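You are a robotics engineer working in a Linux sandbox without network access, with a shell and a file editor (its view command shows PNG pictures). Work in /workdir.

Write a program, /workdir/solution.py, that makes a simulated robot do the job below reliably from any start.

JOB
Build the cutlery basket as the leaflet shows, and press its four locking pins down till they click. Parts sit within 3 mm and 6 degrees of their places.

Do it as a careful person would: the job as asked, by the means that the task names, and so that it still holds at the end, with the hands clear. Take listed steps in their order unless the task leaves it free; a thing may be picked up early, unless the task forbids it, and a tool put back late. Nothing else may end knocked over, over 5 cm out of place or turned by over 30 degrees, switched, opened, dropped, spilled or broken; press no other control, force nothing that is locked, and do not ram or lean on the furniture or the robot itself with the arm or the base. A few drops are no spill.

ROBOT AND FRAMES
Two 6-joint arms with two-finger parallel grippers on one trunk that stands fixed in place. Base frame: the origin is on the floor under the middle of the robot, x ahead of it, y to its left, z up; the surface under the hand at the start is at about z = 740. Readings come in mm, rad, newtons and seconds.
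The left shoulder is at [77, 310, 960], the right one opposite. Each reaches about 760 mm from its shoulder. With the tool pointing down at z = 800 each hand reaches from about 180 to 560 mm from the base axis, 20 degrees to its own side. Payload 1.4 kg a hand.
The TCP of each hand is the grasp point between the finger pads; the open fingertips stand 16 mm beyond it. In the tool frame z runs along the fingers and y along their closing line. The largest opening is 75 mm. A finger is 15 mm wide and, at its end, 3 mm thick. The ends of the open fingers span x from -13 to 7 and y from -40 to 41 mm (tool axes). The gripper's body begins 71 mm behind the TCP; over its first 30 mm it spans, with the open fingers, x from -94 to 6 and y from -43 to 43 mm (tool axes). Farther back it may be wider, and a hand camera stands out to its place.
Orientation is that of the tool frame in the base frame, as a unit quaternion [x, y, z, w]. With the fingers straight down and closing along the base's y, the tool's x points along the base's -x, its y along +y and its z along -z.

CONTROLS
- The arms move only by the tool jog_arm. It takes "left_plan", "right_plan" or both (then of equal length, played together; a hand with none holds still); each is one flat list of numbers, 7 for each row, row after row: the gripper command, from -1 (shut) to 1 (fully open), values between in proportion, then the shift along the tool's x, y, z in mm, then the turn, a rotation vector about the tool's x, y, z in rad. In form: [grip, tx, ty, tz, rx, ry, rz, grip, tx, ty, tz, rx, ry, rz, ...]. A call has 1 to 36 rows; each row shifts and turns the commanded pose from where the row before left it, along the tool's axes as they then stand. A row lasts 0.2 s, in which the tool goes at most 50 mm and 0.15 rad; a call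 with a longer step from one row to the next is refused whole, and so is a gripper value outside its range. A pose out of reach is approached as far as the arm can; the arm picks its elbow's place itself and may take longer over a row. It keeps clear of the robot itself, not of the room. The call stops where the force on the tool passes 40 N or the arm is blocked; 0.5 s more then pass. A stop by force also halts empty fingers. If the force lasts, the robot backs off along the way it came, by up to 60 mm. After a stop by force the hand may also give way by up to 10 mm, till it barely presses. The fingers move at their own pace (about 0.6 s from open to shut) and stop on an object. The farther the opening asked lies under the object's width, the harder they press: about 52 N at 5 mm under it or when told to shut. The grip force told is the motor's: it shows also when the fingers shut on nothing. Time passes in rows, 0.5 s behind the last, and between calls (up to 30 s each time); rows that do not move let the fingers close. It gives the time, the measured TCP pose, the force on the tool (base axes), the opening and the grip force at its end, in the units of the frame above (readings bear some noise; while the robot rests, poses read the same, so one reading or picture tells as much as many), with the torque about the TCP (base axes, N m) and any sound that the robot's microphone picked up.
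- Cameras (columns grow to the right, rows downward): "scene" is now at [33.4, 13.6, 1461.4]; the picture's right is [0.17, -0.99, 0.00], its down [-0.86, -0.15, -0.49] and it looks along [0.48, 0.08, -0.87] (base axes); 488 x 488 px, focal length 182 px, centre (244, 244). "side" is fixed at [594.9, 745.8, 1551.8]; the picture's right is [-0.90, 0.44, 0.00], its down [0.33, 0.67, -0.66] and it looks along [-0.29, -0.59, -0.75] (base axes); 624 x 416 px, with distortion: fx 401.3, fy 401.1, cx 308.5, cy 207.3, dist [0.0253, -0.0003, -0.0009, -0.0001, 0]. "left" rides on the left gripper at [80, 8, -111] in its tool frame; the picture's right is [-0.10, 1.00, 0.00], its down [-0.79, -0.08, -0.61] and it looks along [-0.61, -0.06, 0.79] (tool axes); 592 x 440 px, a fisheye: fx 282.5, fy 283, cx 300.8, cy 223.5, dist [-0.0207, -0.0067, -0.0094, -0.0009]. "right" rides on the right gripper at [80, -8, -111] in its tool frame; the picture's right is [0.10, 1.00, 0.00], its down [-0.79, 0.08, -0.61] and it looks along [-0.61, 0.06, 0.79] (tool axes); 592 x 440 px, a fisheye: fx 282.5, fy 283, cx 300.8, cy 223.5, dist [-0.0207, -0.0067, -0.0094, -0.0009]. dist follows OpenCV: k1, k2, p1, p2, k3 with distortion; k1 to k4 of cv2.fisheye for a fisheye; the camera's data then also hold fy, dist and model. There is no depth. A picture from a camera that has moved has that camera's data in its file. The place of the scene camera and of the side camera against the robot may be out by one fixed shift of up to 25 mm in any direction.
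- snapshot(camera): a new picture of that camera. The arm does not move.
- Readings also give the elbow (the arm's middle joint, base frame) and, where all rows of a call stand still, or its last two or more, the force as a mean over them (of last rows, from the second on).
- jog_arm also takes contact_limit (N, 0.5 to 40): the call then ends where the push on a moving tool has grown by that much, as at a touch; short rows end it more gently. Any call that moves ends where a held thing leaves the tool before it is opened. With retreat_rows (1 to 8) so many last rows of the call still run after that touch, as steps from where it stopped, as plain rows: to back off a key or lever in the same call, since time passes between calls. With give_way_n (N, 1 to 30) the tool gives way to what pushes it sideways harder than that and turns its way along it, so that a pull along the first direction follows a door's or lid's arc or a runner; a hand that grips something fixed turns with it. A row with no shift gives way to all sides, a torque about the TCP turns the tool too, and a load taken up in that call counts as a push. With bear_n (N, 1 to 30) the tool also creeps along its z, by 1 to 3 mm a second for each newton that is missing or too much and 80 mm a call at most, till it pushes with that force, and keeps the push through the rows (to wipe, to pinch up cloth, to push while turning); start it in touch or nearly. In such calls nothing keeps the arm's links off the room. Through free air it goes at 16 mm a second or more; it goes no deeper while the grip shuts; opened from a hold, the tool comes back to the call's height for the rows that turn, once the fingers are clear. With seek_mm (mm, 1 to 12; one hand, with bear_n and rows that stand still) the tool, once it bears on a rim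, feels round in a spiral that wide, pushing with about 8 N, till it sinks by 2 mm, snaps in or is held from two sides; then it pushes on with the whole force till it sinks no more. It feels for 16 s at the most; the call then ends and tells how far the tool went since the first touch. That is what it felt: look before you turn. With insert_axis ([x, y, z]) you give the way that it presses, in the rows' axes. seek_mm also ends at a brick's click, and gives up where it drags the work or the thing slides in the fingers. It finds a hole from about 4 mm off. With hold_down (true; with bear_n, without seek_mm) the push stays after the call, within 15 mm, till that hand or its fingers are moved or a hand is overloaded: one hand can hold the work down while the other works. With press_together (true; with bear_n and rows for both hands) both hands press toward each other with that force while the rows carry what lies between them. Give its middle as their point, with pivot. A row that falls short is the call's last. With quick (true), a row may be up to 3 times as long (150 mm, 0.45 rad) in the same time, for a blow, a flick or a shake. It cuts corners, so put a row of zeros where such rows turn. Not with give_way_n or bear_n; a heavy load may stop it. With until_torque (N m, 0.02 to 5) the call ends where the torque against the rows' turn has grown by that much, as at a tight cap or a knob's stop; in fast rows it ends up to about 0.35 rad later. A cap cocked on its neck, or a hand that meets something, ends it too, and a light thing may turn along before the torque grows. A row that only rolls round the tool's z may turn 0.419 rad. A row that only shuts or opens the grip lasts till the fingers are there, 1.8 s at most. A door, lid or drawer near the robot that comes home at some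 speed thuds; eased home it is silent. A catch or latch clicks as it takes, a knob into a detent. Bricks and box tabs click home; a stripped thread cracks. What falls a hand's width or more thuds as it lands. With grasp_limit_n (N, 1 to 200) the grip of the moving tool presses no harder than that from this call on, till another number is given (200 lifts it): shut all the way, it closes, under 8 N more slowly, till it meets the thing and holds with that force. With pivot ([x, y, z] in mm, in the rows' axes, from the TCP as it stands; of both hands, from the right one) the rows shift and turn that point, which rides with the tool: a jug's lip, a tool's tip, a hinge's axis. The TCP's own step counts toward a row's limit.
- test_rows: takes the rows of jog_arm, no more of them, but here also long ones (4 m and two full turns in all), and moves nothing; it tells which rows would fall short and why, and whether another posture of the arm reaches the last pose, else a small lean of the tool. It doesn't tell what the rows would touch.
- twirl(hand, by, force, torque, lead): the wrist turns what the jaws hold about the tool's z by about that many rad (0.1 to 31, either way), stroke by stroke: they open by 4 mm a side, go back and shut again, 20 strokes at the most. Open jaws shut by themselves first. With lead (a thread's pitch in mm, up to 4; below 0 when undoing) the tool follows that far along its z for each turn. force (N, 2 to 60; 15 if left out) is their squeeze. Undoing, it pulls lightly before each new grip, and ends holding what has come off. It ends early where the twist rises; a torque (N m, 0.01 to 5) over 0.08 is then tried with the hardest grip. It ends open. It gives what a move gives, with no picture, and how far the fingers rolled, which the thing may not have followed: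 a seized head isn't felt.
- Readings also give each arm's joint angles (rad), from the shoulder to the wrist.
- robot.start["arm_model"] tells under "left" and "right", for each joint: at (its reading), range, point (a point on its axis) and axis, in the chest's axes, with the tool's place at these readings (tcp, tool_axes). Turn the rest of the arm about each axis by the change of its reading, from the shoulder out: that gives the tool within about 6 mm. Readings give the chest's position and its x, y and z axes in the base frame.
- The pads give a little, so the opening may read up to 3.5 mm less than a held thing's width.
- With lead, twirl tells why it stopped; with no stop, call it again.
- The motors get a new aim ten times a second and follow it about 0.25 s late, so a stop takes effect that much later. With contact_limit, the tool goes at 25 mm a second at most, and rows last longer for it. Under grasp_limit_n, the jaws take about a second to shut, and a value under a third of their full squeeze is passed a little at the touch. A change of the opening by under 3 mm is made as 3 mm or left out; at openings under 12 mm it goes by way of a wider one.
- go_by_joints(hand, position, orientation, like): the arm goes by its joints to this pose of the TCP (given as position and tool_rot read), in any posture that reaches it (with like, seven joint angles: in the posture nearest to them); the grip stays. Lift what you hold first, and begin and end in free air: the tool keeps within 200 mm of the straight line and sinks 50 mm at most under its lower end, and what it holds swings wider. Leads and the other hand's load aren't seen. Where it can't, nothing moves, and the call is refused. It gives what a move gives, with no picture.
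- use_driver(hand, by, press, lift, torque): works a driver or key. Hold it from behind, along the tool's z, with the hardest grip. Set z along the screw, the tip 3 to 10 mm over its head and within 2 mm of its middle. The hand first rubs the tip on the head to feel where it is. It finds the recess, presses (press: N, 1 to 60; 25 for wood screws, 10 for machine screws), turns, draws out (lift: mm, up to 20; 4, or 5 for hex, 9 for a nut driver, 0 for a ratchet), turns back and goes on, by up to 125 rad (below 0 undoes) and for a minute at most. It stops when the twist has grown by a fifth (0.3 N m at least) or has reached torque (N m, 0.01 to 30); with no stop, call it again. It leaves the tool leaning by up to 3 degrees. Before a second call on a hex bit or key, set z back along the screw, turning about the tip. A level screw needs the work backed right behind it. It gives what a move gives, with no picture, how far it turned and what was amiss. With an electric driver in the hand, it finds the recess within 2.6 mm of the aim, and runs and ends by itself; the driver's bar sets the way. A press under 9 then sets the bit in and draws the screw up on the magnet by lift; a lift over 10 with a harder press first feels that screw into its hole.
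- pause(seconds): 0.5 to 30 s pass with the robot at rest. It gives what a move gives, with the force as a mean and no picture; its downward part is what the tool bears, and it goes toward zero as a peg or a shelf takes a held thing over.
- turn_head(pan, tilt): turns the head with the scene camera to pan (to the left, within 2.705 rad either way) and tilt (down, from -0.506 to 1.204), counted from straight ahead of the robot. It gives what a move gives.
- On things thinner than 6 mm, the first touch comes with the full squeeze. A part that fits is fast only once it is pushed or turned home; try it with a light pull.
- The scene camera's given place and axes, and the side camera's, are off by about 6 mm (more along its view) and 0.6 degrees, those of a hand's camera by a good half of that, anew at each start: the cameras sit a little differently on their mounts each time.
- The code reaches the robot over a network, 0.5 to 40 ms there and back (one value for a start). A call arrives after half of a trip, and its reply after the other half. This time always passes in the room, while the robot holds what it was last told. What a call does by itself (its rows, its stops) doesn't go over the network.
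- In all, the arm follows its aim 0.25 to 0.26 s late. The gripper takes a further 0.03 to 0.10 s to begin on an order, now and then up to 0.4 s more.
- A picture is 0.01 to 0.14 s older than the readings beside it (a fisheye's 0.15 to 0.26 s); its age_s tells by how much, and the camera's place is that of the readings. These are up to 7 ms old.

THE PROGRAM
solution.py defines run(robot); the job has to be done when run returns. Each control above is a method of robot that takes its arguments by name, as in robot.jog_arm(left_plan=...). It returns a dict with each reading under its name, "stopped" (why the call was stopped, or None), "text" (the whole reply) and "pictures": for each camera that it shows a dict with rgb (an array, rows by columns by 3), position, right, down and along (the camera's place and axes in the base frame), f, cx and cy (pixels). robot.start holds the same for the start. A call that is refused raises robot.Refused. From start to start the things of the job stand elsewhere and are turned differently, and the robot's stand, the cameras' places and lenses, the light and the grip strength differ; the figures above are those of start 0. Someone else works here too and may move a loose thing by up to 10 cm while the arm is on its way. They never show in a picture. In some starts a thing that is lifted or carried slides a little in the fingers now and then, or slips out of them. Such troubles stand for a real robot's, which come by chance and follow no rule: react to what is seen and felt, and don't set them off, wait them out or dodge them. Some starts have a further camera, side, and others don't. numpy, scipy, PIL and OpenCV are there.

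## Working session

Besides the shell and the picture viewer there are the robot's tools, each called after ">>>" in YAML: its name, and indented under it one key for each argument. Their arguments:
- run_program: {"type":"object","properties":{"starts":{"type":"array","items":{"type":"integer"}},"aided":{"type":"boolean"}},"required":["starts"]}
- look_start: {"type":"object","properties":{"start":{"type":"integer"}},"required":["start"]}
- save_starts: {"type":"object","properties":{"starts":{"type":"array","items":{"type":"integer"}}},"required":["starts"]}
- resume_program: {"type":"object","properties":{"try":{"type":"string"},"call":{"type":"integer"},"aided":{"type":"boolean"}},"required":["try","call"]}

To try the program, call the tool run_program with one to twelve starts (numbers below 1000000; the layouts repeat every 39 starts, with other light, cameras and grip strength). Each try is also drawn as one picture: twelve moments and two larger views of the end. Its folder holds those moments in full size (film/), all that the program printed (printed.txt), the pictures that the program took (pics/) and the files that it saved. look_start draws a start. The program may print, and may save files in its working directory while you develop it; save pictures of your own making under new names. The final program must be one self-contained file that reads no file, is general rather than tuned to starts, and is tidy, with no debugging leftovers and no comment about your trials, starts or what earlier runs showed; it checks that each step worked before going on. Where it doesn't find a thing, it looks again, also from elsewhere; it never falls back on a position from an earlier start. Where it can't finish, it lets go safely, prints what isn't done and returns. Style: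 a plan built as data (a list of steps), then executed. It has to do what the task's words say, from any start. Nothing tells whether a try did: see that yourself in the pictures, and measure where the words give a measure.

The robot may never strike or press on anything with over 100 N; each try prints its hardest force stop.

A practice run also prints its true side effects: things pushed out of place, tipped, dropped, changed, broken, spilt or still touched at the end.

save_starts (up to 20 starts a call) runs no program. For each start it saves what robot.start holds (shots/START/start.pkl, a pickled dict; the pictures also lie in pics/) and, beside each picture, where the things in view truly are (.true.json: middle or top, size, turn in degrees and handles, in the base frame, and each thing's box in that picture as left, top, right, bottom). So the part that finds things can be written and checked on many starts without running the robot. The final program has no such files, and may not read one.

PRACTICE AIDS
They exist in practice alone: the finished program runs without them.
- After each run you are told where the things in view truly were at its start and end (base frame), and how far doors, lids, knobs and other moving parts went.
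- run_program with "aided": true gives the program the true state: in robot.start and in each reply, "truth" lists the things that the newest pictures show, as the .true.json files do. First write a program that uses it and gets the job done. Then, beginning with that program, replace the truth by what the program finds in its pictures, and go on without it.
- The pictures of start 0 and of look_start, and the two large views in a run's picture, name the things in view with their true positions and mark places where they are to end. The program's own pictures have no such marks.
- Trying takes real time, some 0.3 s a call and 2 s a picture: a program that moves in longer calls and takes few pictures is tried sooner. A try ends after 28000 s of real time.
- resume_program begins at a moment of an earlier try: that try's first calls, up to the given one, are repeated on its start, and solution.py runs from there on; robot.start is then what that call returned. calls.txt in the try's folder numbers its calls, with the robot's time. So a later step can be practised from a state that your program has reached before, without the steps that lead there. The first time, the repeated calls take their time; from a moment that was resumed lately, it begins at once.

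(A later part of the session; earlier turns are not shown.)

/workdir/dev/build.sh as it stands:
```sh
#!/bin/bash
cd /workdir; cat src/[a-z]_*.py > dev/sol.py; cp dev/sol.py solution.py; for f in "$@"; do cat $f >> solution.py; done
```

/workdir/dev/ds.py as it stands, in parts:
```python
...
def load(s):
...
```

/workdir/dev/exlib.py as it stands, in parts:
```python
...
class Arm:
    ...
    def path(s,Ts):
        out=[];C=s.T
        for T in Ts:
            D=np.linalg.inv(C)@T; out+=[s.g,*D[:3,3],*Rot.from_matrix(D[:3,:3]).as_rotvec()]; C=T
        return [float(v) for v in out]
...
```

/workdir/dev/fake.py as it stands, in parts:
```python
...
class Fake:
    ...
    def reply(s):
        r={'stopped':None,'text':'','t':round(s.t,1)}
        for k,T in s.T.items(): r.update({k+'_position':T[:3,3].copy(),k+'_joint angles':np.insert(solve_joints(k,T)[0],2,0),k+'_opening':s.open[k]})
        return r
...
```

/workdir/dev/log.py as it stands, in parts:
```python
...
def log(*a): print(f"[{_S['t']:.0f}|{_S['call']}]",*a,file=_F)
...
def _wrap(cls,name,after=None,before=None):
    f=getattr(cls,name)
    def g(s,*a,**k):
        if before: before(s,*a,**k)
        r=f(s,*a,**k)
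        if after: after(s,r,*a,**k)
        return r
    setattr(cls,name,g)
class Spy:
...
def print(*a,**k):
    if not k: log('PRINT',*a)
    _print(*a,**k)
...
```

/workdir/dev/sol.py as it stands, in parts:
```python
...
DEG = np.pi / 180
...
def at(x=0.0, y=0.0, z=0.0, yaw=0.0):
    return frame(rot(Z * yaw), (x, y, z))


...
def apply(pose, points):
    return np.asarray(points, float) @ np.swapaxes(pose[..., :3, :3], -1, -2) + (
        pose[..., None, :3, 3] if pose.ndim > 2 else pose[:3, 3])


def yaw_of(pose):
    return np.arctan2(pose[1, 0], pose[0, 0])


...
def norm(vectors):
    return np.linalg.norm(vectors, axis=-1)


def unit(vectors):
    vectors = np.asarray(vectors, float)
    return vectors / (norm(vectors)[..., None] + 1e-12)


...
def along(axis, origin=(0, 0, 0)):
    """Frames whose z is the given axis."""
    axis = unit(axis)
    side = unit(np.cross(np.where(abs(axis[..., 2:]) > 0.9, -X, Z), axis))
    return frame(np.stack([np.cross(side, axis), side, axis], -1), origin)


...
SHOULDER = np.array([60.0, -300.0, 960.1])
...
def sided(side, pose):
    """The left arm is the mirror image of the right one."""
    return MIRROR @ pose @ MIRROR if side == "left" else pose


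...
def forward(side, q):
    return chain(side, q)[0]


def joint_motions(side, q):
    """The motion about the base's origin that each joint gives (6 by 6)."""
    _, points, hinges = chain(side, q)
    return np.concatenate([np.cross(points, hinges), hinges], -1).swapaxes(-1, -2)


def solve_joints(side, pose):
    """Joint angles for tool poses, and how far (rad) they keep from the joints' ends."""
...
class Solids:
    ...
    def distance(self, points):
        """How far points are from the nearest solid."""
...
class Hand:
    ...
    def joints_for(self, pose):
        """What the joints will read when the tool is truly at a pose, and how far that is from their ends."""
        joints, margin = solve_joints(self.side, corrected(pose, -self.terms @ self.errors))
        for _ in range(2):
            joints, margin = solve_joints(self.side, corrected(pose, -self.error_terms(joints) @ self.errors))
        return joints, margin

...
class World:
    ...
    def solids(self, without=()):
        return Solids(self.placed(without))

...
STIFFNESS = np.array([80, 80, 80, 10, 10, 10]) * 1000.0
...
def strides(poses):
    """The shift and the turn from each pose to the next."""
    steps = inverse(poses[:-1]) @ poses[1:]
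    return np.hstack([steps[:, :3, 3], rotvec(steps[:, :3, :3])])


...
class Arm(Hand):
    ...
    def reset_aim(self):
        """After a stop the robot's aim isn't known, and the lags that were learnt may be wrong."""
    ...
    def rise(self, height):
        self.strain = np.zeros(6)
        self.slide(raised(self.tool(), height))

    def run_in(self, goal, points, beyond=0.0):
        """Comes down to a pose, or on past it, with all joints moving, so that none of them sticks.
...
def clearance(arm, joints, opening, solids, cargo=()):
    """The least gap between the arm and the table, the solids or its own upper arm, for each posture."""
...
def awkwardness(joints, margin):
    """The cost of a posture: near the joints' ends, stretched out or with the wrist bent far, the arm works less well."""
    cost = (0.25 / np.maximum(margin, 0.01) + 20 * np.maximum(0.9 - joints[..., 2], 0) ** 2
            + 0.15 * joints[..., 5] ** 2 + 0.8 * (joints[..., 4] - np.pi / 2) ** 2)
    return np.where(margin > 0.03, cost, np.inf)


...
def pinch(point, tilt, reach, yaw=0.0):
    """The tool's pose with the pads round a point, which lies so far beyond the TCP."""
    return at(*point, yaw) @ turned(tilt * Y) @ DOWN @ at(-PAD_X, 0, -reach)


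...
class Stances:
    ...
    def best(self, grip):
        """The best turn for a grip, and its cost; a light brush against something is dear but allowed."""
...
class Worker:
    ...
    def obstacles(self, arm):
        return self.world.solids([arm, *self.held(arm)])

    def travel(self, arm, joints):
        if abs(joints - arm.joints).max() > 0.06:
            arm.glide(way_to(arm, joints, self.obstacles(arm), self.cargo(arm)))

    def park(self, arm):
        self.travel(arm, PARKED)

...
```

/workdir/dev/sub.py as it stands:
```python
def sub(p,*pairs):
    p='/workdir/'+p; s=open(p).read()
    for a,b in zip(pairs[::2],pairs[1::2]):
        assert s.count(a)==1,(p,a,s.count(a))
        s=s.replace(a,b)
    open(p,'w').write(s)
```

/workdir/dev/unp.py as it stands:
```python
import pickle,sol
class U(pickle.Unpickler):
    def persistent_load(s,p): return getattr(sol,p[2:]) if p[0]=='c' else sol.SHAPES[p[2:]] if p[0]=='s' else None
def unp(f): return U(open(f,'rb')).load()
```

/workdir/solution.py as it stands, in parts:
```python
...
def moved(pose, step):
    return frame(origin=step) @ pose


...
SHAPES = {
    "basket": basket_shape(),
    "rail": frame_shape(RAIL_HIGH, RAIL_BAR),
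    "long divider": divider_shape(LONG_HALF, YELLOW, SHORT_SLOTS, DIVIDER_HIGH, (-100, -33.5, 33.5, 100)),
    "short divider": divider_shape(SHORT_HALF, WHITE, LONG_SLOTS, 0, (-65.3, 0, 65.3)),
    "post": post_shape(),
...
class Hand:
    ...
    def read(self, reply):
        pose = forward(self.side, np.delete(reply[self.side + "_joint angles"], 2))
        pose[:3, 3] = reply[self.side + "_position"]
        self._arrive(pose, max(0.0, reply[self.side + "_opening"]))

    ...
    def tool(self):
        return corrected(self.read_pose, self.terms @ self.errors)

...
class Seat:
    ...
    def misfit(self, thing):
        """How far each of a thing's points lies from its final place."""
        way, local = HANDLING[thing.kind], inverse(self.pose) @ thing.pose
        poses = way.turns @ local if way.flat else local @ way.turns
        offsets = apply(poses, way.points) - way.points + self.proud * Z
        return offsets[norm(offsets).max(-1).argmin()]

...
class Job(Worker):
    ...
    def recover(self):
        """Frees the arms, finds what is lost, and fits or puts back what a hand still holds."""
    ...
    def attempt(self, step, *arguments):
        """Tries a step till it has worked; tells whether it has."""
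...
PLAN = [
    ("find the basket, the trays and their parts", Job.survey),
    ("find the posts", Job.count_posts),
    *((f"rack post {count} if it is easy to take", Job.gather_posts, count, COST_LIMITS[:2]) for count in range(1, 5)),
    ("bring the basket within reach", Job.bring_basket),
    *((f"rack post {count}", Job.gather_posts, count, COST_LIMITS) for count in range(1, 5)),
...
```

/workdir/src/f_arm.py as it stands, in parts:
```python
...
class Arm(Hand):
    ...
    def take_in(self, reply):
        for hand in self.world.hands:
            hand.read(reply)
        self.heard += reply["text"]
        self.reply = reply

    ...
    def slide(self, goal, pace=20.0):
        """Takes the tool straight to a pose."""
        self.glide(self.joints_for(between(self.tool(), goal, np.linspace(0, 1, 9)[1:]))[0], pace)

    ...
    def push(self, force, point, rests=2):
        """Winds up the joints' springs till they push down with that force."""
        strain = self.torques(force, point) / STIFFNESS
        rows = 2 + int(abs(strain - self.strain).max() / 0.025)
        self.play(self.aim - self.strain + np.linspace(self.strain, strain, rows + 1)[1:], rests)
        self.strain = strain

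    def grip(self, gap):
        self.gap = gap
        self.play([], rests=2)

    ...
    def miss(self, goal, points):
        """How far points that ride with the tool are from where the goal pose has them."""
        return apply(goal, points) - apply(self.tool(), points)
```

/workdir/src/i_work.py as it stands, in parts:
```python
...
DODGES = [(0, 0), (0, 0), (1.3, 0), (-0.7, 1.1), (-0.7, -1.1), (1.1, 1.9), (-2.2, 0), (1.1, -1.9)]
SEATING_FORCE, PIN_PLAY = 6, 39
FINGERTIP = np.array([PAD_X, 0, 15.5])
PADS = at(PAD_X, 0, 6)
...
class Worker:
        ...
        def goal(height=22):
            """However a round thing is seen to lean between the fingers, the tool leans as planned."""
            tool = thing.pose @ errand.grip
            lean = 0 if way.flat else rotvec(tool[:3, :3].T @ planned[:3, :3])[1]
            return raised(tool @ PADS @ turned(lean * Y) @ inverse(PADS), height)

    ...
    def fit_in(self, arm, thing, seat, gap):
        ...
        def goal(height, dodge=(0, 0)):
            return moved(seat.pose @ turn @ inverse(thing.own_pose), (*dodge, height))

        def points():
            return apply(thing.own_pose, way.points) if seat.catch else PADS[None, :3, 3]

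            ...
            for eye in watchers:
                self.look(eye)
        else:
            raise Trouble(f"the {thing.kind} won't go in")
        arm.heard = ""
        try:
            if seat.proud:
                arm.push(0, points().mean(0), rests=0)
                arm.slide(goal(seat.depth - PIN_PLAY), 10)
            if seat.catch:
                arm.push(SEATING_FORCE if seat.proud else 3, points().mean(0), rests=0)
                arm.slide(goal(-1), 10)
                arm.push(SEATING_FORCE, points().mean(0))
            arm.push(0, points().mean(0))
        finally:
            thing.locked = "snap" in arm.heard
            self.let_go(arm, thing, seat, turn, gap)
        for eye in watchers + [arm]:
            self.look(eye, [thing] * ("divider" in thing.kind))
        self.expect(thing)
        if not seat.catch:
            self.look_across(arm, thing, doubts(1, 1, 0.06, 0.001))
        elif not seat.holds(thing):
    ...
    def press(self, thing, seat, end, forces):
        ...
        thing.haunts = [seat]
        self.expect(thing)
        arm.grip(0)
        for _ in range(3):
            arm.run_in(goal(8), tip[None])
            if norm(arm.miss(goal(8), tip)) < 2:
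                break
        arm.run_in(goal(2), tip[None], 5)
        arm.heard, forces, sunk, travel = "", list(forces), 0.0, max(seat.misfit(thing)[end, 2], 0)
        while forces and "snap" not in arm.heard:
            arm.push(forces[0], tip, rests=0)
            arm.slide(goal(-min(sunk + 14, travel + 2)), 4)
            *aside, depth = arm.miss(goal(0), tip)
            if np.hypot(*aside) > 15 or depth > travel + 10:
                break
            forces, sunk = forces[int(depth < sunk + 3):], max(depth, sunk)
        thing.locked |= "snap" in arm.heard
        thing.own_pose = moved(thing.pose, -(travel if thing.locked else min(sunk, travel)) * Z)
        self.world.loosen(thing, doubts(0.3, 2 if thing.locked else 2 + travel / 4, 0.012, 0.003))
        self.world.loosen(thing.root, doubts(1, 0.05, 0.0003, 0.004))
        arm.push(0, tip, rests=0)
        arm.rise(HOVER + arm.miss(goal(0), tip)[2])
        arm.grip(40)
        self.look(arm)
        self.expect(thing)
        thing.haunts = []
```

```bash
cd /workdir; dev/build.sh dev/log.py; cd dev; cat > /tmp/c1.py <<'E'
import sys; sys.path.insert(0,'/workdir/dev')
from sol import *
np.set_printoptions(precision=2,suppress=True,linewidth=200)
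def comp(side,tool,pt):
    q,m=solve_joints(side,tool); J=joint_motions(side,q); p=apply(tool,pt)
    Jp=J[:3]+np.cross(J[3:].T,p).T
    C=Jp@np.diag(1/STIFFNESS)@Jp.T
    return q,m,C,np.linalg.inv(C)
for side,z,p in (('left',[.51,-.29,-.81],[559,126,925]),('right',[.65,.57,-.5],[559,126,915]),('right',[0,0,-1],[375,-126,915]),('right',[.3,.1,-.95],[450,-126,880])):
    z=unit(z); best=None
    for r in np.arange(0,360,10):
        T=along(z,p)@at(yaw=r*DEG); 
        if abs(T[2,1])>.1: continue
        q,m=solve_joints(side,T)
        if m>0 and (best is None or abs(q[5])<abs(best[0][5])): best=q,T
    if best is None: print('none'); continue
    q,m,C,K=comp(side,best[1],np.zeros(3)); print(side,q,m); print(C); print(K)
E
python3 /tmp/c1.py; cd ../runs; for f in 02[3-7]_*/log.txt; do awk -v F=$f '/PRESS pin/{h=$NF; p=(h>20); if(p) print F, $0} p&&/stance|push|TEXT|PRINT/{print "    " $0} /TAKE/{p=0}' $f; done | cut -c1-140 | grep -v "104" | head -150
```

```text
left [ 0.31  0.62  1.3   0.6   1.45 -0.17] 0.9000168559847687
[[ 5.9   0.41  3.38]
 [ 0.41  6.22 -1.27]
 [ 3.38 -1.27  5.88]]
[[ 0.27 -0.05 -0.16]
 [-0.05  0.18  0.07]
 [-0.16  0.07  0.28]]
right [ 0.7   0.88  1.15  0.07  1.56 -0.01] 0.7463832573448669
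[[ 5.34 -2.59  3.39]
 [-2.59  6.1   2.89]
 [ 3.39  2.89 10.85]]
[[ 0.5   0.33 -0.24]
 [ 0.33  0.4  -0.21]
 [-0.24 -0.21  0.22]]
right [ 0.51  0.53  1.41  1.2   1.57 -0.02] 0.3343200907000363
[[ 6.22  0.91 -0.14]
 [ 0.91  5.08 -0.09]
 [-0.14 -0.09  2.17]]
[[ 0.17 -0.03  0.01]
 [-0.03  0.2   0.01]
 [ 0.01  0.01  0.46]]
right [ 0.44  0.52  1.57  0.74  1.61 -0.07] 0.7973143697692358
[[6.71 0.79 2.14]
 [0.79 5.64 0.83]
 [2.14 0.83 3.15]]
[[ 0.19 -0.01 -0.13]
 [-0.01  0.18 -0.04]
 [-0.13 -0.04  0.42]]
024_start63/log.txt [1160|666] PRESS pin [456.9 113.6 823.8] 34.8
    [1160|666]   stance left [0.18, -0.1, -0.98]
    [1182|675]   push 9 [452.3 115.7 917.5] F [ 1.6  0.4 10. ]
    [1185|677]   push 9 [453.7 114.3 900.8] F [-0.4  0.1 10.2]
    [1186|678]   TEXT heard: snap
    [1188|679]   push 0 [456.6 113.1 888.8] F [-0.7  1.2  8.3]
024_start67/log.txt [1036|610] PRESS pin [487.1 127.7 813.5] 24.5
    [1036|610]   stance left [0.18, -0.1, -0.98]
    [1057|618]   push 9 [484.8 129.8 909.2] F [2.1 0.  9.1]
    [1060|620]   push 9 [483.8 129.6 893. ] F [-0.9  1.3  9.8]
    [1061|621]   TEXT heard: snap
    [1062|622]   push 0 [487.4 129.  888.1] F [-0.6 -0.2  8.3]
024_start68/log.txt [1819|1093] PRESS pin [490.3 124.3 815.4] 27.8
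    [1819|1093]   stance left [0.18, -0.1, -0.98]
    [1839|1101]   push 9 [489.4 126.3 908.9] F [1.  0.2 8.4]
    [1842|1103]   push 9 [489.6 124.8 889.7] F [0.  0.  8.6]
    [1844|1105]   push 0 [490.9 123.8 888.4] F [ 1.1 -0.6  3.3]
024_start69/log.txt [1194|695] PRESS pin [497.  192.7 813.5] 24.8
    [1194|695]   stance left [0.41, 0.0, -0.91]
    [1214|703]   push 9 [495.5 193.9 901.2] F [0.4 0.4 8.7]
    [1216|705]   push 9 [495.6 193.5 891.6] F [ 1.  -0.9  7.8]
    [1218|706]   TEXT heard: snap
    [1219|707]   push 0 [498.  192.3 890. ] F [-1.7  1.   8.1]
024_start71/log.txt [1518|944] PRESS pin [477.  -88.4 808.9] 20.2
    [1518|944]   stance right [0.18, 0.1, -0.98]
    [1538|952]   push 9 [476.9 -87.5 906.8] F [0.6 0.7 7.6]
    [1540|954]   push 9 [475.6 -89.5 892.9] F [-1.6 -0.3  9.3]
    [1542|955]   TEXT heard: snap
    [1543|956]   push 0 [477.6 -88.3 888.7] F [-0.5 -0.2  6.7]
024_start71/log.txt [1546|959] PRESS pin [470.9 164.2 829. ] 39.5
    [1546|959]   stance left [0.18, -0.1, -0.98]
    [1566|967]   push 9 [470.1 163.9 927.4] F [0.5 0.4 9.9]
    [1568|969]   push 9 [467.3 165.  903.9] F [-0.8  1.1  9.5]
    [1571|971]   push 9 [469.  165.4 892.1] F [ 2.1 -0.2  8. ]
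    [1572|972]   TEXT heard: snap
    [1574|973]   push 0 [470.6 163.8 887.3] F [-2.8  1.7  4.2]
024_start74/log.txt [985|571] PRESS pin [487.6  56.1 814.8] 25.5
    [985|571]   stance left [0.35, -0.2, -0.91]
    [1005|579]   push 9 [489.2  54.  907.7] F [-0.5 -0.1  9. ]
    [1007|581]   push 9 [487.   55.  891.4] F [0.4 0.3 8.7]
    [1008|582]   TEXT heard: snap
    [1010|583]   push 0 [489.   53.5 891.2] F [ 1.9 -0.4  1.6]
025_start79/log.txt [1285|727] PRESS pin [522.7  83.6 828.4] 39.7
    [1285|727]   stance left [0.35, -0.2, -0.91]
    [1303|734]   push 9 [524.5  80.2 928.2] F [ 0.7 -1.4 11.3]
    [1306|736]   push 9 [519.4  83.9 900.6] F [-1.3  0.1  8.7]
    [1308|737]   TEXT heard: snap
    [1309|738]   push 0 [522.4  82.3 889.6] F [ 0.  -1.   4.1]
025_start81/log.txt [967|569] PRESS pin [487.7  62.9 814.3] 25.0
    [967|569]   stance left [0.35, -0.2, -0.91]
    [987|577]   push 9 [487.9  60.9 904.6] F [-0.8  0.3  9.5]
    [988|578]   TEXT heard: snap
    [990|579]   push 0 [489.5  62.3 890.5] F [-0.5 -0.5  3.4]
025_start82/log.txt [1580|947] PRESS pin [455.1 179.7 828.2] 39.5
    [1580|947]   stance left [0.18, -0.1, -0.98]
    [1601|955]   push 9 [453.  181.9 920.7] F [-1.3  0.4 11.1]
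    [1604|957]   push 9 [450.3 181.3 903.2] F [ 0.8 -0.7 10.3]
    [1605|958]   TEXT heard: snap
    [1606|959]   push 0 [452.2 180.1 888.1] F [-0.5  0.3  7.8]
025_start83/log.txt [1088|626] PRESS pin [472.  124.7 828.1] 39.5
    [1088|626]   stance left [0.35, -0.2, -0.91]
    [1106|633]   push 9 [480.1 119.  928.7] F [ 0.3  0.2 15.1]
    [1110|635]   push 14 [480.8 120.6 926.4] F [-2.2  0.5 21.7]
    [1112|637]   push 19 [478.2 121.9 920.2] F [-1.8 -0.4 24.5]
    [1115|639]   push 19 [476.9 119.9 919.9] F [-1.3  0.7 24.7]
    [1118|641]   TEXT heard: snap
    [1118|641]   push 24 [467.4 129.4 885. ] F [ 2.4 -1.3 21.4]
    [1122|643]   push 0 [474.  121.7 901.5] F [ 1.1  0.4 -0.7]
025_start84/log.txt [1249|753] PRESS pin [538.4  73.  815.4] 26.7
    [1249|753]   stance left [0.51, -0.29, -0.81]
    [1266|760]   push 9 [539.2  71.6 907.7] F [-0.9  0.1  8.3]
    [1269|762]   push 9 [536.4  72.  895.1] F [-0.1 -0.3  7.9]
    [1270|763]   TEXT heard: snap
    [1272|764]   push 0 [540.2  71.7 890.6] F [-1.5  0.6  7.7]
025_start85/log.txt [1149|651] PRESS pin [486.3 147.5 811.4] 22.4
    [1149|651]   stance left [0.18, -0.1, -0.98]
    [1170|659]   push 9 [484.5 148.7 908.6] F [0.4 0.2 8.1]
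    [1172|660]   TEXT heard: snap
    [1173|661]   push 0 [485.2 147.8 888.1] F [0.8 0.6 6.4]
025_start86/log.txt [1012|571] PRESS pin [291.3 192.2 813.6] 24.8
    [1012|571]   stance left [0.0, -0.0, -1.0]
    [1032|579]   push 9 [290.8 192.8 905.8] F [-0.6 -0.7  9. ]
    [1034|581]   push 9 [290.5 192.1 893.7] F [-0.1 -0.5  8.9]
    [1036|582]   TEXT heard: snap
    [1037|583]   push 0 [291.  193.6 886.7] F [0.3 0.3 9.1]
025_start87/log.txt [1217|675] PRESS pin [554.4 107.8 821.8] 32.9
    [1217|675]   stance left [0.51, -0.29, -0.81]
    [1238|684]   push 9 [554.1 106.5 895.2] F [ 1.6 -0.5  8.1]
    [1239|685]   TEXT heard: snap
    [1241|686]   push 0 [557.  103.9 892.4] F [-1.7  0.7  5.9]
025_start89/log.txt [1050|622] PRESS pin [546.2 136.6 811.7] 23.0
    [1050|622]   stance left [0.35, -0.2, -0.91]
    [1073|631]   push 9 [542.4 135.5 908.9] F [ 0.6 -0.5  8.4]
    [1075|632]   TEXT heard: snap
    [1076|633]   push 0 [544.3 136.1 889.5] F [-1.1 -0.4  4.5]
    [1062|608]   push 9 [437.9 118.2 899.9] F [ 0.6  0.1 10. ]
    [1064|610]   push 9 [439.  116.7 892. ] F [1.  0.7 9.2]
    [1066|611]   TEXT heard: snap
    [1067|612]   push 0 [441.1 117.9 887.8] F [-1.2  0.8  9.2]
026_start91/log.txt [1138|696] PRESS pin [512.4 152.5 809.5] 21.1
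    [1138|696]   stance left [0.35, -0.2, -0.91]
    [1159|704]   push 9 [511.5 153.9 898.7] F [-0.3  0.5  8.9]
    [1160|705]   TEXT heard: snap
    [1161|706]   push 0 [512.4 151.9 889.5] F [ 2.1 -0.8  1.1]
026_start91/log.txt [1190|722] PRESS pin [259.3 168.7 827.7] 38.8
    [1190|722]   stance left [0.18, -0.1, -0.98]
    [1210|730]   push 9 [254.5 172.5 920.2] F [-0.6 -0.1 10.8]
    [1213|732]   push 9 [255.5 172.6 908.7] F [ 0.5 -0.1 10.2]
    [1216|734]   push 9 [256.6 170.5 892.8] F [0.8 0.5 9.4]
    [1217|735]   TEXT heard: snap
    [1218|736]   push 0 [259.7 170.8 887.5] F [ 0.3 -0.5  9.1]
026_start93/log.txt [1096|652] PRESS pin [499.  147.6 819.7] 30.0
    [1096|652]   stance left [0.18, -0.1, -0.98]
    [1113|659]   push 9 [498.3 147.5 913.3] F [ 0.4 -0.9  8.6]
    [1116|661]   push 9 [497.6 147.2 892.5] F [0.4 0.  9. ]
    [1117|662]   TEXT heard: snap
    [1118|663]   push 0 [498.9 146.7 889.5] F [ 1.3 -0.1  2.1]
026_start94/log.txt [1174|699] PRESS pin [514.   39.7 816.6] 27.5
    [1174|699]   stance left [0.35, -0.2, -0.91]
    [1191|706]   push 9 [514.9  37.5 915.4] F [ 1.8 -0.4  8.3]
    [1194|708]   push 9 [514.3  37.5 894.8] F [0.2 0.2 8.5]
    [1195|709]   TEXT heard: snap
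    [1196|710]   push 0 [517.   37.4 891.2] F [ 1.1 -0.7  1.4]
026_start96/log.txt [1248|728] PRESS pin [ 318.  -219.5  828. ] 39.6
    [1248|728]   stance right [0.18, 0.1, -0.98]
    [1265|735]   push 9 [ 315.4 -219.2  925.8] F [ 0.6  0.5 10.1]
    [1268|737]   push 9 [ 313.7 -219.4  909.6] F [-0.8  0.2  9.5]
    [1271|739]   push 9 [ 314.3 -218.5  894.1] F [-0.1  0.4  8.6]
    [1272|740]   TEXT heard: snap
    [1273|741]   push 0 [ 316.  -219.4  888.1] F [-0.2 -1.1 10.2]
    [1296|750] PRINT The basket is built and its four pins are locked.
    [1296|750] PRINT 1296.3 289 2753
026_start97/log.txt [968|579] PRESS pin [522.1  10.6 815.8] 27.8
    [968|579]   stance left [0.51, -0.29, -0.81]
    [996|588]   push 9 [524.1   9.8 907.1] F [0.  1.1 9.5]
    [998|590]   push 9 [523.3  11.8 892.7] F [0.2 0.1 8.2]
    [1000|591]   TEXT heard: snap
    [1001|592]   push 0 [525.1   8.8 891.3] F [0.4 0.7 1.2]
026_start97/log.txt [1004|595] PRESS pin [507.5 191.3 809.3] 20.8
    [1004|595]   stance left [0.21, 0.0, -0.98]
    [1017|602]   push 9 [503.3 191.3 907.7] F [ 0.8 -0.9  8.1]
    [1020|604]   TEXT heard: snap
    [1020|604]   push 9 [503.1 191.  887.2] F [-1.3 -0.3  8.8]
    [1022|606]   push 0 [505.1 191.2 889.1] F [ 2.2 -0.8  1.8]
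026_start99/log.txt [1012|600] PRESS pin [524.8  39.7 815.7] 26.8
    [1012|600]   stance left [0.51, -0.29, -0.81]
    [1030|607]   push 9 [528.7  36.4 913.9] F [-0.6  0.5  9.8]
    [1033|609]   push 9 [522.5  38.7 891.8] F [0.8 0.5 8.4]
    [1034|610]   TEXT heard: snap
    [1036|611]   push 0 [525.8  39.2 892.2] F [ 1.3 -0.9  0.2]
```

```bash
cd /workdir; cp -r src old/src_b9; cat > /tmp/e1.py <<'E'
import sys; sys.path.insert(0,'/workdir/dev')
from sub import sub
sub('src/i_work.py',
'''SEATING_FORCE, PIN_PLAY = 6, 39
''','''SEATING_FORCES, PIN_PLAY = (6, 10, 14), 39
''',
'''                arm.slide(goal(seat.depth - PIN_PLAY), 10)
            if seat.catch:
                arm.push(SEATING_FORCE if seat.proud else 3, points().mean(0), rests=0)
                arm.slide(goal(-1), 10)
                arm.push(SEATING_FORCE, points().mean(0))
''','''                arm.slide(goal(seat.depth - PIN_PLAY), 10)
                arm.drive(goal, points().mean(0), SEATING_FORCES, enough=8)
            elif seat.catch:
                arm.push(3, points().mean(0), rests=0)
                arm.slide(goal(-1), 10)
                arm.push(SEATING_FORCES[0], points().mean(0))
''',
'''        arm.heard, forces, sunk, travel = "", list(forces), 0.0, max(seat.misfit(thing)[end, 2], 0)
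        while forces and "snap" not in arm.heard:
            arm.push(forces[0], tip, rests=0)
            arm.slide(goal(-min(sunk + 14, travel + 2)), 4)
            *aside, depth = arm.miss(goal(0), tip)
            if np.hypot(*aside) > 15 or depth > travel + 10:
                break
            forces, sunk = forces[int(depth < sunk + 3):], max(depth, sunk)
        thing.locked |= "snap" in arm.heard
        thing.own_pose = moved(thing.pose, -(travel if thing.locked else min(sunk, travel)) * Z)
''','''        arm.heard, travel = "", max(seat.misfit(thing)[end, 2], 0)
        left = np.clip(arm.drive(lambda height: goal(height - travel), tip, forces), 0, travel)
        thing.locked |= "snap" in arm.heard
        thing.own_pose = moved(thing.pose, -(travel if thing.locked else travel - left) * Z)
''')
sub('src/f_arm.py',
'''    def grip(self, gap):
''','''    def drive(self, goal, point, forces, enough=-np.inf):
        """Pushes on toward goal(0), harder each time it sticks, till it snaps or is low enough; gives the height that is left.

        The aim runs only a little ahead of what sticks, since leaning fingers would skid."""
        height, stride = -self.miss(goal(0), point)[2], 5
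        while forces and height > enough and "snap" not in self.heard:
            self.push(forces[0], point, rests=0)
            self.slide(goal(max(-self.miss(goal(0), point)[2] - stride, -2)), 4)
            *aside, depth = self.miss(goal(0), point)
            if np.hypot(*aside) > 15 or depth > 10:
                break
            forces, stride = (forces, 14) if -depth < height - 3 else (forces[1:], 5)
            height = min(height, -depth)
        return height

    def grip(self, gap):
''')
E
python3 /tmp/e1.py; cat > dev/res104.py <<'E'

class _U(pickle.Unpickler):
    def persistent_load(s,p): return globals()[p[2:]] if p[0]=='c' else SHAPES[p[2:]] if p[0]=='s' else None
_wrap(Arm,'slide',lambda A,r,g,*a: log('  slide',apply(A.tool(),FINGERTIP),'miss',A.miss(g,FINGERTIP),'F',np.array(A.reply[A.side+'_contact_force'])))
def _resume(robot,f):
    J=_U(open(f,'rb')).load(); R=Spy(robot); J.robot=R
    for a in J.arms: a.robot=R; a.take_in(robot.start)
    _S['pics']=0
    return J
def run(robot):
    try:
        J=_resume(robot,'/workdir/runs/027_start104/job637.pkl')
        J.setbacks=1; J.recover()
        for text,*step in PLAN[-6:]:
            print(text,J.attempt(*step))
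    except Exception as e:
        log(traceback.format_exc()); print(repr(e))
E
dev/build.sh dev/log.py dev/res104.py; python3 -c "import ast;ast.parse(open('solution.py').read())"
```

```text
(no output)
```

>>> resume_program:
  try: "027_start104"
  call: 637
  aided: true

```text
start 104: the program ran to its end; ended at 1698 s after 400 calls; force stops 0; side effects: none; picture: runs/028_start104/film.png
truly, at the start (base frame, mm): cutlery basket middle [536.0, 44.0, 775.0], turned -89.0 degrees; long divider middle [542.0, 314.0, 782.0], turned -7.0 degrees; long divider middle [537.0, 270.0, 782.0], turned -7.0 degrees; short divider middle [557.0, 449.0, 782.0], turned -7.0 degrees; short divider middle [552.0, 404.0, 782.0], turned -7.0 degrees; short divider middle [547.0, 359.0, 782.0], turned -7.0 degrees; top rail middle [535.0, -290.0, 751.0], turned 0.0 degrees; corner post middle [460.0, -263.0, 784.0], turned -90.0 degrees; corner post middle [510.0, -263.0, 784.0], turned -90.0 degrees; corner post middle [575.0, -125.0, 768.0], turned -120.0 degrees; corner post middle [525.0, -146.0, 775.0], turned 166.0 degrees; locking pin middle [461.0, -319.0, 797.0], turned -90.0 degrees; locking pin middle [510.0, -319.0, 797.0], turned -90.0 degrees; locking pin middle [560.0, -319.0, 797.0], turned -90.0 degrees; locking pin middle [611.0, -317.0, 797.0], turned -90.0 degrees; divider tray middle [547.0, 359.0, 752.0], turned -97.0 degrees
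truly, at the end (base frame, mm): cutlery basket middle [464.0, 0.0, 775.0], turned -91.0 degrees; long divider middle [431.0, 1.0, 783.0], turned -91.0 degrees; long divider middle [497.0, 0.0, 783.0], turned -91.0 degrees; short divider middle [465.0, 67.0, 783.0], turned -1.0 degrees; short divider middle [464.0, 0.0, 783.0], turned -1.0 degrees; short divider middle [463.0, -67.0, 783.0], turned -1.0 degrees; top rail middle [464.0, 0.0, 862.0], turned 89.0 degrees; corner post middle [375.0, 127.0, 832.0], turned -23.0 degrees; corner post middle [554.0, -128.0, 832.0], turned -68.0 degrees; corner post middle [371.0, -125.0, 832.0], turned 170.0 degrees; corner post middle [557.0, 125.0, 832.0], turned -113.0 degrees; locking pin middle [371.0, -125.0, 835.0], turned -45.0 degrees; locking pin middle [557.0, 125.0, 835.0], turned -31.0 degrees; locking pin middle [553.0, -127.0, 835.0], turned -74.0 degrees; locking pin middle [375.0, 127.0, 835.0], turned -16.0 degrees; divider tray middle [547.0, 359.0, 752.0], turned -97.0 degrees
Setback: the left arm was stopped in row 4 (left hand): the arm was blocked (hand on something outside); the commanded pose is now the measured one
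Setback: a pin hasn't clicked
Setback: the left arm was stopped in row 4 (left hand): the arm was blocked (hand on something outside); the commanded pose is now the measured one
Setback: a pin hasn't clicked
Setback: a pin hasn't clicked
Setback: a pin hasn't clicked
Setback: the left arm was stopped in row 4 (left hand): the arm was blocked (hand on something outside); the commanded pose is now the measured one
press pin 1 of 4 till it clicks False
Setback: the left arm was stopped in row 4 (left hand): the arm was blocked (hand on something outside); the commanded pose is now the measured one
Setback: the left arm was stopped in row 4 (left hand): the arm was blocked (hand on something outside); the commanded pose is now the measured one
Setback: the left arm was stopped in row 4 (left hand): the arm was blocked (hand on something outside); the commanded pose is now the measured one
Setback: the left arm was stopped in row 4 (left hand): the arm was blocked (hand on something outside); the commanded pose is now the measured one
Setback: a pin hasn't clicked
Setback: a pin hasn't clicked
Setback: a pin hasn't clicked
press pin 2 of 4 till it clicks False
Setback: a pin hasn't clicked
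Setback: a pin hasn't clicked
Setback: the left arm was stopped in row 4 (left hand): the arm was blocked (hand on something outside); the commanded pose is now the measured one
Setback: a pin hasn't clicked
Setback: a pin hasn't clicked
Setback: the left arm was stopped in row 4 (left hand): the arm was blocked (hand on something outside); the commanded pose is now the measured one
Setback: a pin hasn't clicked
press pin 3 of 4 till it clicks False
press pin 4 of 4 till it clicks True
check the basket True
take the hands away True
```

```bash
cd /workdir/runs/028_start104; ls | head -5; grep -v "  v[0-9]\|grip\|  run" log.txt | cut -c1-170 | head -90; echo ...; grep -v "  v[0-9]\|grip\|  run" log.txt | cut -c1-170 | tail -75
```

```text
calls.txt
film
film.png
job0.pkl
job105.pkl
[1099|1]   TEXT stops so far: 2
[1103|4]   slide [575.7 119.2 963.8] miss [ 1.7 -1.6  5.6] F [ 0.1  0.3 -0.8]
[1103|5] PRESS pin [559.2 125.7 826. ] 37.3
[1103|5]   stance left [0.51, -0.29, -0.81]
[1116|12]   push 9 [565.3 121.8 927.7] F [ 0.7  0.3 11.5]
[1117|13]   slide [564.6 121.9 926.9] miss [-3.7  1.7 -4.2] F [ 0.  -0.2 12.1]
[1118|14]   push 9 [564.7 121.9 926.9] F [-0.8 -0.1 12.4]
[1120|15]   slide [574.9 118.4 925.4] miss [-14.    5.2 -12.5] F [ 0.1  0.4 10.7]
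[1122|16]   TEXT stops so far: 3
[1122|16]   TEXT stopped in row 4 (left hand): the arm was blocked (hand on something outside); the commanded pose is now the measured one
[1122|16] PRINT Setback: the left arm was stopped in row 4 (left hand): the arm was blocked (hand on something outside); the commanded pose is now the measured one
[1126|20]   slide [575.2 118.6 961. ] miss [ 2.4 -1.5  8.1] F [-1.   0.9 -0.1]
[1127|21] PRESS pin [559.4 125.6 826. ] 37.3
[1127|21]   stance left [0.51, -0.29, -0.81]
[1140|28]   push 9 [566.3 121.6 927.8] F [-0.2  0.9 11.5]
[1141|29]   slide [565.7 121.6 927.4] miss [-4.7  1.8 -4.6] F [-0.4  1.  12.4]
[1142|30]   push 9 [565.7 121.6 927.4] F [ 0.1  0.2 11. ]
[1144|31]   slide [575.3 118.  925.5] miss [-14.3   5.4 -12.1] F [ 1.5 -0.4 10.8]
[1146|32]   push 0 [577.7 117.2 929.4] F [-0.4  0.7  5.3]
[1148|33]   slide [576.8 116.6 958.9] miss [0.7 0.2 3.5] F [-0.1  0.4 -0.6]
[1149|35] PRINT Setback: a pin hasn't clicked
[1152|39] PRESS pin [559.8 125.  826.5] 37.8
[1152|39]   stance left [0.51, -0.29, -0.81]
[1165|46]   push 9 [563.7 122.2 927.3] F [-1.   0.6 11. ]
[1166|47]   slide [564.7 125.1 926.1] miss [-4.  -1.4 -3.8] F [-0.9  0.5 12.9]
[1167|48]   push 9 [564.5 124.9 926.1] F [-1.7  0.3 12.2]
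[1169|49]   slide [572.7 119.8 925. ] miss [-12.    3.9 -13. ] F [ 0.2  0.7 11.8]
[1171|50]   TEXT stops so far: 4
[1171|50]   TEXT stopped in row 4 (left hand): the arm was blocked (hand on something outside); the commanded pose is now the measured one
[1171|50] PRINT Setback: the left arm was stopped in row 4 (left hand): the arm was blocked (hand on something outside); the commanded pose is now the measured one
[1176|54]   slide [576.5 118.8 962.2] miss [ 1.3 -1.2  6.1] F [-0.8  0.7 -1.4]
[1176|55] PRESS pin [559.9 124.8 825.8] 37.2
[1176|55]   stance left [0.51, -0.29, -0.81]
[1189|62]   push 9 [567.7 120.2 928.1] F [ 0.   0.5 11.3]
[1190|63]   slide [567.2 121.2 927.7] miss [-6.5  2.  -4.6] F [ 0.6 -1.2 12.8]
[1191|64]   push 9 [567.1 121.2 927.6] F [ 0.2  0.4 12.3]
[1193|65]   slide [576.2 118.6 925.9] miss [-15.4   4.6 -12.3] F [ 0.1  0.6 11.6]
[1195|66]   push 0 [578.8 117.6 929.8] F [ 0.3 -0.3  4.7]
[1197|67]   slide [578.4 117.6 958.7] miss [ 0.2 -0.5  3.4] F [ 0.  -0.3 -1. ]
[1198|69] PRINT Setback: a pin hasn't clicked
[1202|73] PRESS pin [560.2 124.6 826.1] 37.7
[1202|73]   stance left [0.51, -0.29, -0.81]
[1212|79]   push 9 [564.7 120.3 927.3] F [-1.   0.6 11.3]
[1213|80]   slide [565.2 124.  926.7] miss [-4.3 -0.7 -4.3] F [ 0.1 -1.  13. ]
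[1214|81]   push 9 [565.2 124.1 926.6] F [-0.3  0.  12.8]
[1216|82]   slide [575.3 117.  925. ] miss [-14.5   6.3 -12.4] F [ 1.4 -0.1 12. ]
[1217|83]   push 0 [578.5 116.  928.4] F [0.1 0.1 4.9]
[1219|84]   slide [577.6 115.9 957.6] miss [ 0.6 -0.4  4.1] F [-0.5  0.8 -1.1]
[1220|86] PRINT Setback: a pin hasn't clicked
[1224|90] PRESS pin [560.5 124.5 826.2] 37.9
[1224|90]   stance left [0.51, -0.29, -0.81]
[1239|98]   push 9 [565.  121.4 927. ] F [-0.4  0.1 11.7]
[1241|99]   slide [565.2 122.3 926.2] miss [-3.8  0.8 -4.2] F [-0.1  0.5 12.8]
[1242|100]   push 9 [565.  122.2 926.1] F [-0.7 -0.3 11.7]
[1243|101]   slide [576.8 118.5 924.3] miss [-15.4   4.6 -12.2] F [ 1.2 -1.7 11.2]
[1245|102]   push 0 [579.  117.4 927.8] F [-0.9 -0.2  5.5]
[1247|103]   slide [578.1 117.7 956.1] miss [ 0.6 -0.9  5.1] F [-0.5 -0.8 -0.7]
[1248|105] PRINT Setback: a pin hasn't clicked
[1252|109] PRESS pin [561.  124.2 825.7] 37.5
[1252|109]   stance left [0.51, -0.29, -0.81]
[1262|115]   push 9 [563.7 121.  926.4] F [-0.7  0.5 12. ]
[1263|116]   slide [567.9 121.  926.1] miss [-6.4  2.  -4.7] F [-0.2  0.  12.4]
[1264|117]   push 9 [568.1 120.8 926.1] F [-0.3 -0.5 12.1]
[1266|118]   slide [572.5 116.7 924.2] miss [-11.    6.3 -12.1] F [-0.1  0.3 12.4]
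[1268|119]   TEXT stops so far: 5
[1268|119]   TEXT stopped in row 4 (left hand): the arm was blocked (hand on something outside); the commanded pose is now the measured one
[1268|119] PRINT Setback: the left arm was stopped in row 4 (left hand): the arm was blocked (hand on something outside); the commanded pose is now the measured one
[1268|119] PRINT press pin 1 of 4 till it clicks False
[1268|119] PRESS pin [561.  124.1 825.1] 36.9
[1268|119]   stance left [0.51, -0.29, -0.81]
[1283|127]   push 9 [567.5 121.4 927.1] F [ 0.5  1.4 12.2]
[1285|128]   slide [565.7 121.8 927. ] miss [-4.2  1.4 -4.9] F [ 0.8  0.9 13. ]
[1286|129]   push 9 [565.6 121.9 927. ] F [ 1.3 -0.2 12.6]
[1287|130]   slide [574.9 118.3 924.7] miss [-13.4   4.9 -11.7] F [ 0.4  0.  12. ]
[1289|131]   TEXT stops so far: 6
[1289|131]   TEXT stopped in row 4 (left hand): the arm was blocked (hand on something outside); the commanded pose is now the measured one
[1289|131] PRINT Setback: the left arm was stopped in row 4 (left hand): the arm was blocked (hand on something outside); the commanded pose is now the measured one
[1294|135]   slide [574.7 120.2 961.7] miss [ 3.4 -2.   7.9] F [ 0.1 -0.5 -0.8]
[1295|136] PRESS pin [561. 124. 825.] 37.0
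[1295|136]   stance left [0.51, -0.29, -0.81]
[1305|142]   push 9 [564.5 121.3 928.1] F [-0.4 -0.1 11.5]
[1306|143]   slide [564.  123.6 926.8] miss [-2.3 -0.3 -3.7] F [ 0.1  0.1 13.3]
[1307|144]   push 9 [563.9 123.7 926.6] F [-0.5  0.3 12. ]
[1309|145]   slide [573.  117.6 925.4] miss [-11.3   5.7 -12.7] F [-1.1 -0.3 11.7]
[1311|146]   TEXT stops so far: 7
[1311|146]   TEXT stopped in row 4 (left hand): the arm was blocked (hand on something outside); the commanded pose is now the measured one
[1311|146] PRINT Setback: the left arm was stopped in row 4 (left hand): the arm was blocked (hand on something outside); the commanded pose is now the measured one
[1315|150]   slide [575.9 116.6 963.9] miss [ 2.6 -1.   5.5] F [-1.4  0.4 -0.8]
[1316|151] PRESS pin [560.9 123.8 825.6] 37.6
[1316|151]   stance left [0.51, -0.29, -0.81]
...
[1491|274] PRINT Setback: the left arm was stopped in row 4 (left hand): the arm was blocked (hand on something outside); the commanded pose is now the measured one
[1496|278]   slide [577.3 118.4 963.3] miss [ 3.3 -1.3  6.8] F [-0.3  0.4 -1.2]
[1496|279] PRESS pin [562.8 123.8 824.5] 37.1
[1496|279]   stance left [0.51, -0.29, -0.81]
[1507|285]   push 9 [566.8 119.6 927.4] F [ 0.7 -0.2 11.5]
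[1508|286]   slide [567.4 121.8 926.8] miss [-5.1  1.  -4.4] F [-0.2 -1.  12.6]
[1509|287]   push 9 [567.3 121.7 926.8] F [ 0.1  0.3 12.2]
[1511|288]   slide [576. 116. 925.] miss [-13.7   6.7 -12.2] F [ 0.4  0.6 11.2]
[1512|289]   push 0 [578.6 115.  928.7] F [ 0.8 -0.1  4.5]
[1514|290]   slide [578.5 116.3 957.1] miss [-0.2 -1.8  4.4] F [-1.3 -0.2 -1.7]
[1516|292] PRINT Setback: a pin hasn't clicked
[1519|296] PRESS pin [563.  123.3 825.2] 37.9
[1519|296]   stance left [0.51, -0.29, -0.81]
[1529|302]   push 9 [568.  120.9 927.2] F [ 0.4 -0.1 12. ]
[1531|303]   slide [567.9 122.8 926.6] miss [-5.3  0.5 -4.4] F [-0.7  0.6 12.7]
[1532|304]   push 9 [567.8 122.8 926.6] F [-0.5  0.7 11. ]
[1534|305]   slide [577.6 118.1 924.5] miss [-15.    5.2 -11.9] F [ 1.4 -1.3 11.2]
[1535|306]   push 0 [580.  117.2 928.2] F [-0.1  1.   4.8]
[1537|307]   slide [579.8 117.1 957. ] miss [-0.1 -0.4  4.5] F [-0.5  0.1 -1.1]
[1538|309] PRINT Setback: a pin hasn't clicked
[1542|313] PRESS pin [562.9 123.4 825.3] 38.2
[1542|313]   stance left [0.51, -0.29, -0.81]
[1552|319]   push 9 [565.  119.5 926.4] F [-0.2  0.1 11.4]
[1553|320]   slide [565.4 121.2 925.2] miss [-3.1  1.4 -3.8] F [ 0.2 -1.  12.7]
[1554|321]   push 9 [565.5 121.2 925.3] F [-0.3 -0.1 13.7]
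[1556|322]   slide [575.7 116.  923.3] miss [-13.4   6.7 -12. ] F [ 1.  -0.5 10.8]
[1558|323]   TEXT stops so far: 11
[1558|323]   TEXT stopped in row 4 (left hand): the arm was blocked (hand on something outside); the commanded pose is now the measured one
[1558|323] PRINT Setback: the left arm was stopped in row 4 (left hand): the arm was blocked (hand on something outside); the commanded pose is now the measured one
[1562|327]   slide [576.2 115.4 961.4] miss [ 2.4 -1.1  6.2] F [-0.6  0.9 -0.3]
[1563|328] PRESS pin [562.8 123.3 824.7] 37.5
[1563|328]   stance left [0.51, -0.29, -0.81]
[1574|334]   push 9 [568.3 120.6 926.1] F [ 1.   0.4 12.1]
[1575|335]   slide [568.9 123.7 925.3] miss [-6.5 -0.6 -4.1] F [-0.3 -0.2 11.7]
[1576|336]   push 9 [569.1 123.7 925.4] F [ 0.1  0.5 13.2]
[1578|337]   slide [576.8 117.5 923.7] miss [-14.4   5.6 -12.2] F [ 1.6 -0.1 10.9]
[1580|338]   push 0 [578.8 115.7 927.8] F [-1.2  0.6  4.7]
[1582|339]   slide [578.3 115.  956.9] miss [0.3 0.5 3.4] F [-0.9 -0.5 -1. ]
[1583|341] PRINT Setback: a pin hasn't clicked
[1583|341] PRINT press pin 3 of 4 till it clicks False
[1583|341] PRESS pin [563.  123.4 824.7] 37.7
[1583|341]   stance left [0.51, -0.29, -0.81]
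[1594|347]   push 9 [566.3 120.6 925.7] F [-0.4  0.6 11.5]
[1595|348]   slide [565.7 123.6 927. ] miss [-3.4 -0.7 -6.4] F [ 1.9 -0.7 10.4]
[1596|349]   push 14 [560.5 125.5 923.2] F [-0.8  0.  13.6]
[1598|350]   slide [554.2 124.3 899.9] miss [ 8.2 -1.4 18.3] F [ 0.9  0.3 11.5]
[1599|351]   push 14 [555.3 124.1 897.5] F [-0.5  0.1 11.5]
[1600|352]   TEXT heard: snap
[1600|352]   slide [560.3 124.8 885.1] miss [ 2.  -1.9  1.7] F [ 1.7 -0.2 13.6]
[1602|353]   push 0 [562.8 123.1 889.8] F [0.2 0.2 1.3]
[1604|354]   slide [562.5 123.6 917.6] miss [ 0.3 -0.5  6.2] F [-0.8 -0.2 -1.6]
[1606|356] PRESS pin [ 556.3 -129.4  793.6] 6.8
[1606|356]   stance right [0.35, 0.2, -0.91]
[1628|365]   push 9 [ 552.5 -128.7  894.2] F [-0.4 -0.1  7.8]
[1630|366]   TEXT heard: snap
[1630|366]   slide [ 552.2 -127.8  886.4] miss [3.9 0.9 2.7] F [-4.3 -2.   9.2]
[1631|367]   push 0 [ 554.6 -127.3  888.3] F [-3.  -1.4  0.3]
[1633|368]   slide [ 554.2 -127.   923.3] miss [ 0.5 -0.4 -0.9] F [-2.1 -0.9  0.2]
[1634|370] PRESS pin [376.7 127.7 796.2] 8.9
[1634|370]   stance left [0.0, -0.0, -1.0]
[1651|377]   push 9 [376.6 128.  888.8] F [0.  0.9 8.6]
[1652|378]   TEXT heard: snap
[1652|378]   slide [376.9 128.2 884.3] miss [ 0.  -0.3 -0.5] F [ 1.2 -0.2 12.5]
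[1654|379]   push 0 [376.7 128.1 885.6] F [ 0.5 -0.4  7.5]
[1655|380]   slide [375.7 128.8 918.9] miss [ 1.  -0.7  1.4] F [-0.4  0.1 -0.4]
[1657|382] PRESS pin [ 372.4 -124.4  797.8] 11.1
[1657|382]   stance right [0.18, 0.1, -0.98]
[1674|389]   push 9 [ 370.8 -125.7  888. ] F [ 1.5 -0.4  9.6]
[1675|390]   TEXT heard: snap
[1675|390]   slide [ 370.5 -125.   886.7] miss [ 3.   1.2 -2.6] F [ 1.2 -0.6  9.5]
[1676|391]   push 0 [ 370.8 -124.3  887.2] F [1.2 0.1 2.7]
[1678|392]   slide [ 369.4 -125.   921.1] miss [ 1.5  0.7 -0.1] F [-0.5 -0.9 -1. ]
[1679|394] PRINT press pin 4 of 4 till it clicks True
[1693|399] PRINT check the basket True
[1698|400] PRINT take the hands away True
```

```bash
cd /workdir; cat > dev/res104.py <<'E'

class _U(pickle.Unpickler):
    def persistent_load(s,p): return globals()[p[2:]] if p[0]=='c' else SHAPES[p[2:]] if p[0]=='s' else None
def _lag(A):
    d=strides(np.array([forward(A.side,A.joints),A.command]))[0]
    return f"lag {norm(d[:3]):.0f} mm {norm(d[3:]):.3f} rad q {(A.aim-A.joints).round(3).tolist()}"
_wrap(Arm,'slide',lambda A,r,g,*a: log('  slide',apply(A.tool(),FINGERTIP),'miss',A.miss(g,FINGERTIP),'F',np.array(A.reply[A.side+'_contact_force']),_lag(A)))
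def _resume(robot,f):
    J=_U(open(f,'rb')).load(); R=Spy(robot); J.robot=R
    for a in J.arms: a.robot=R; a.take_in(robot.start)
    _S['pics']=0
    return J
E
cat > dev/x1.py <<'E'
def run(robot):
    try:
        J=_resume(robot,'/workdir/runs/027_start104/job637.pkl')
        J.setbacks=1; J.recover()
        J.park(J.left)
        for arm,place,tilt,step in ((J.right,(560,-150+0,0),0,0),(J.left,(560,170,741),36,1),(J.left,(480,170,741),12,2),(J.left,(560,170,741),36,5)):
            if not step: continue
            out=unit((np.array(place)-sided(arm.side,at(*SHOULDER))[:3,3])*[1,1,0])
            best=None
            for yaw in np.arange(0,360,30)*DEG:
                for sg in (-1,1):
                    T=at(*place)@at(yaw=yaw)@pinch(0*Z,sg*tilt*DEG,15.5); T=moved(T,6*tilt*DEG*Z)
                    q,m=arm.joints_for(T)
                    if m>.1 and T[:3,2]@out>=0.9*np.sin(tilt*DEG) and clearance(arm,q,0,J.obstacles(arm))>-4:
                        c=awkwardness(q,m)
                        if best is None or c<best[0]: best=c,T
            if best is None: log('none',place); continue
            T=best[1]; log('AT',place,tilt,T[:3,2])
            arm.gap=0; J.travel(arm,arm.joints_for(moved(T,40*Z))[0]); arm.run_in(moved(T,8*Z),FINGERTIP[None]); arm.run_in(moved(T,2*Z),FINGERTIP[None],4)
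            try:
                for f in np.arange(9,31,step):
                    arm.push(f,FINGERTIP,rests=0); log('   ',_lag(arm))
                arm.push(0,FINGERTIP)
            except Trouble as t: log('T',t)
            arm.rise(50); arm.reset_aim()
    except Exception as e:
        log(traceback.format_exc()); print(repr(e))
E
sed -i 's/(560,170,741)/(560,185,741)/g; s/(480,170,741)/(470,190,741)/' dev/x1.py; dev/build.sh dev/log.py dev/res104.py dev/x1.py; cd dev; python3 - <<'E'
from unp import *
from sol import *
J=unp('/workdir/runs/027_start104/job637.pkl')
for t in J.world.things:
    if 'tray' in t.kind or t.kind in('basket','leaflet'): print(t.kind,t.place.round(),round(np.degrees(yaw_of(t.pose))))
S=J.world.solids(J.arms)
print(S.distance(np.array([[560,185,760],[470,190,760],[600,180,760],[330,330,760],[350,200,760.]])))
E
```

```text
basket [466.   1. 741.] -91
rail tray [ 536. -290.  740.] 0
divider tray [548. 361. 740.] -7
leaflet [759. -68. 746.] -4
[39.48185  44.64342  39.879353 43.675396 48.991173]
```

```bash
cd /workdir; sed -i 's/(560,185,741)/(580,330,745)/g; s/(470,190,741)/(480,330,745)/' dev/x1.py; dev/build.sh dev/log.py dev/res104.py dev/x1.py
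```

```text
(no output)
```

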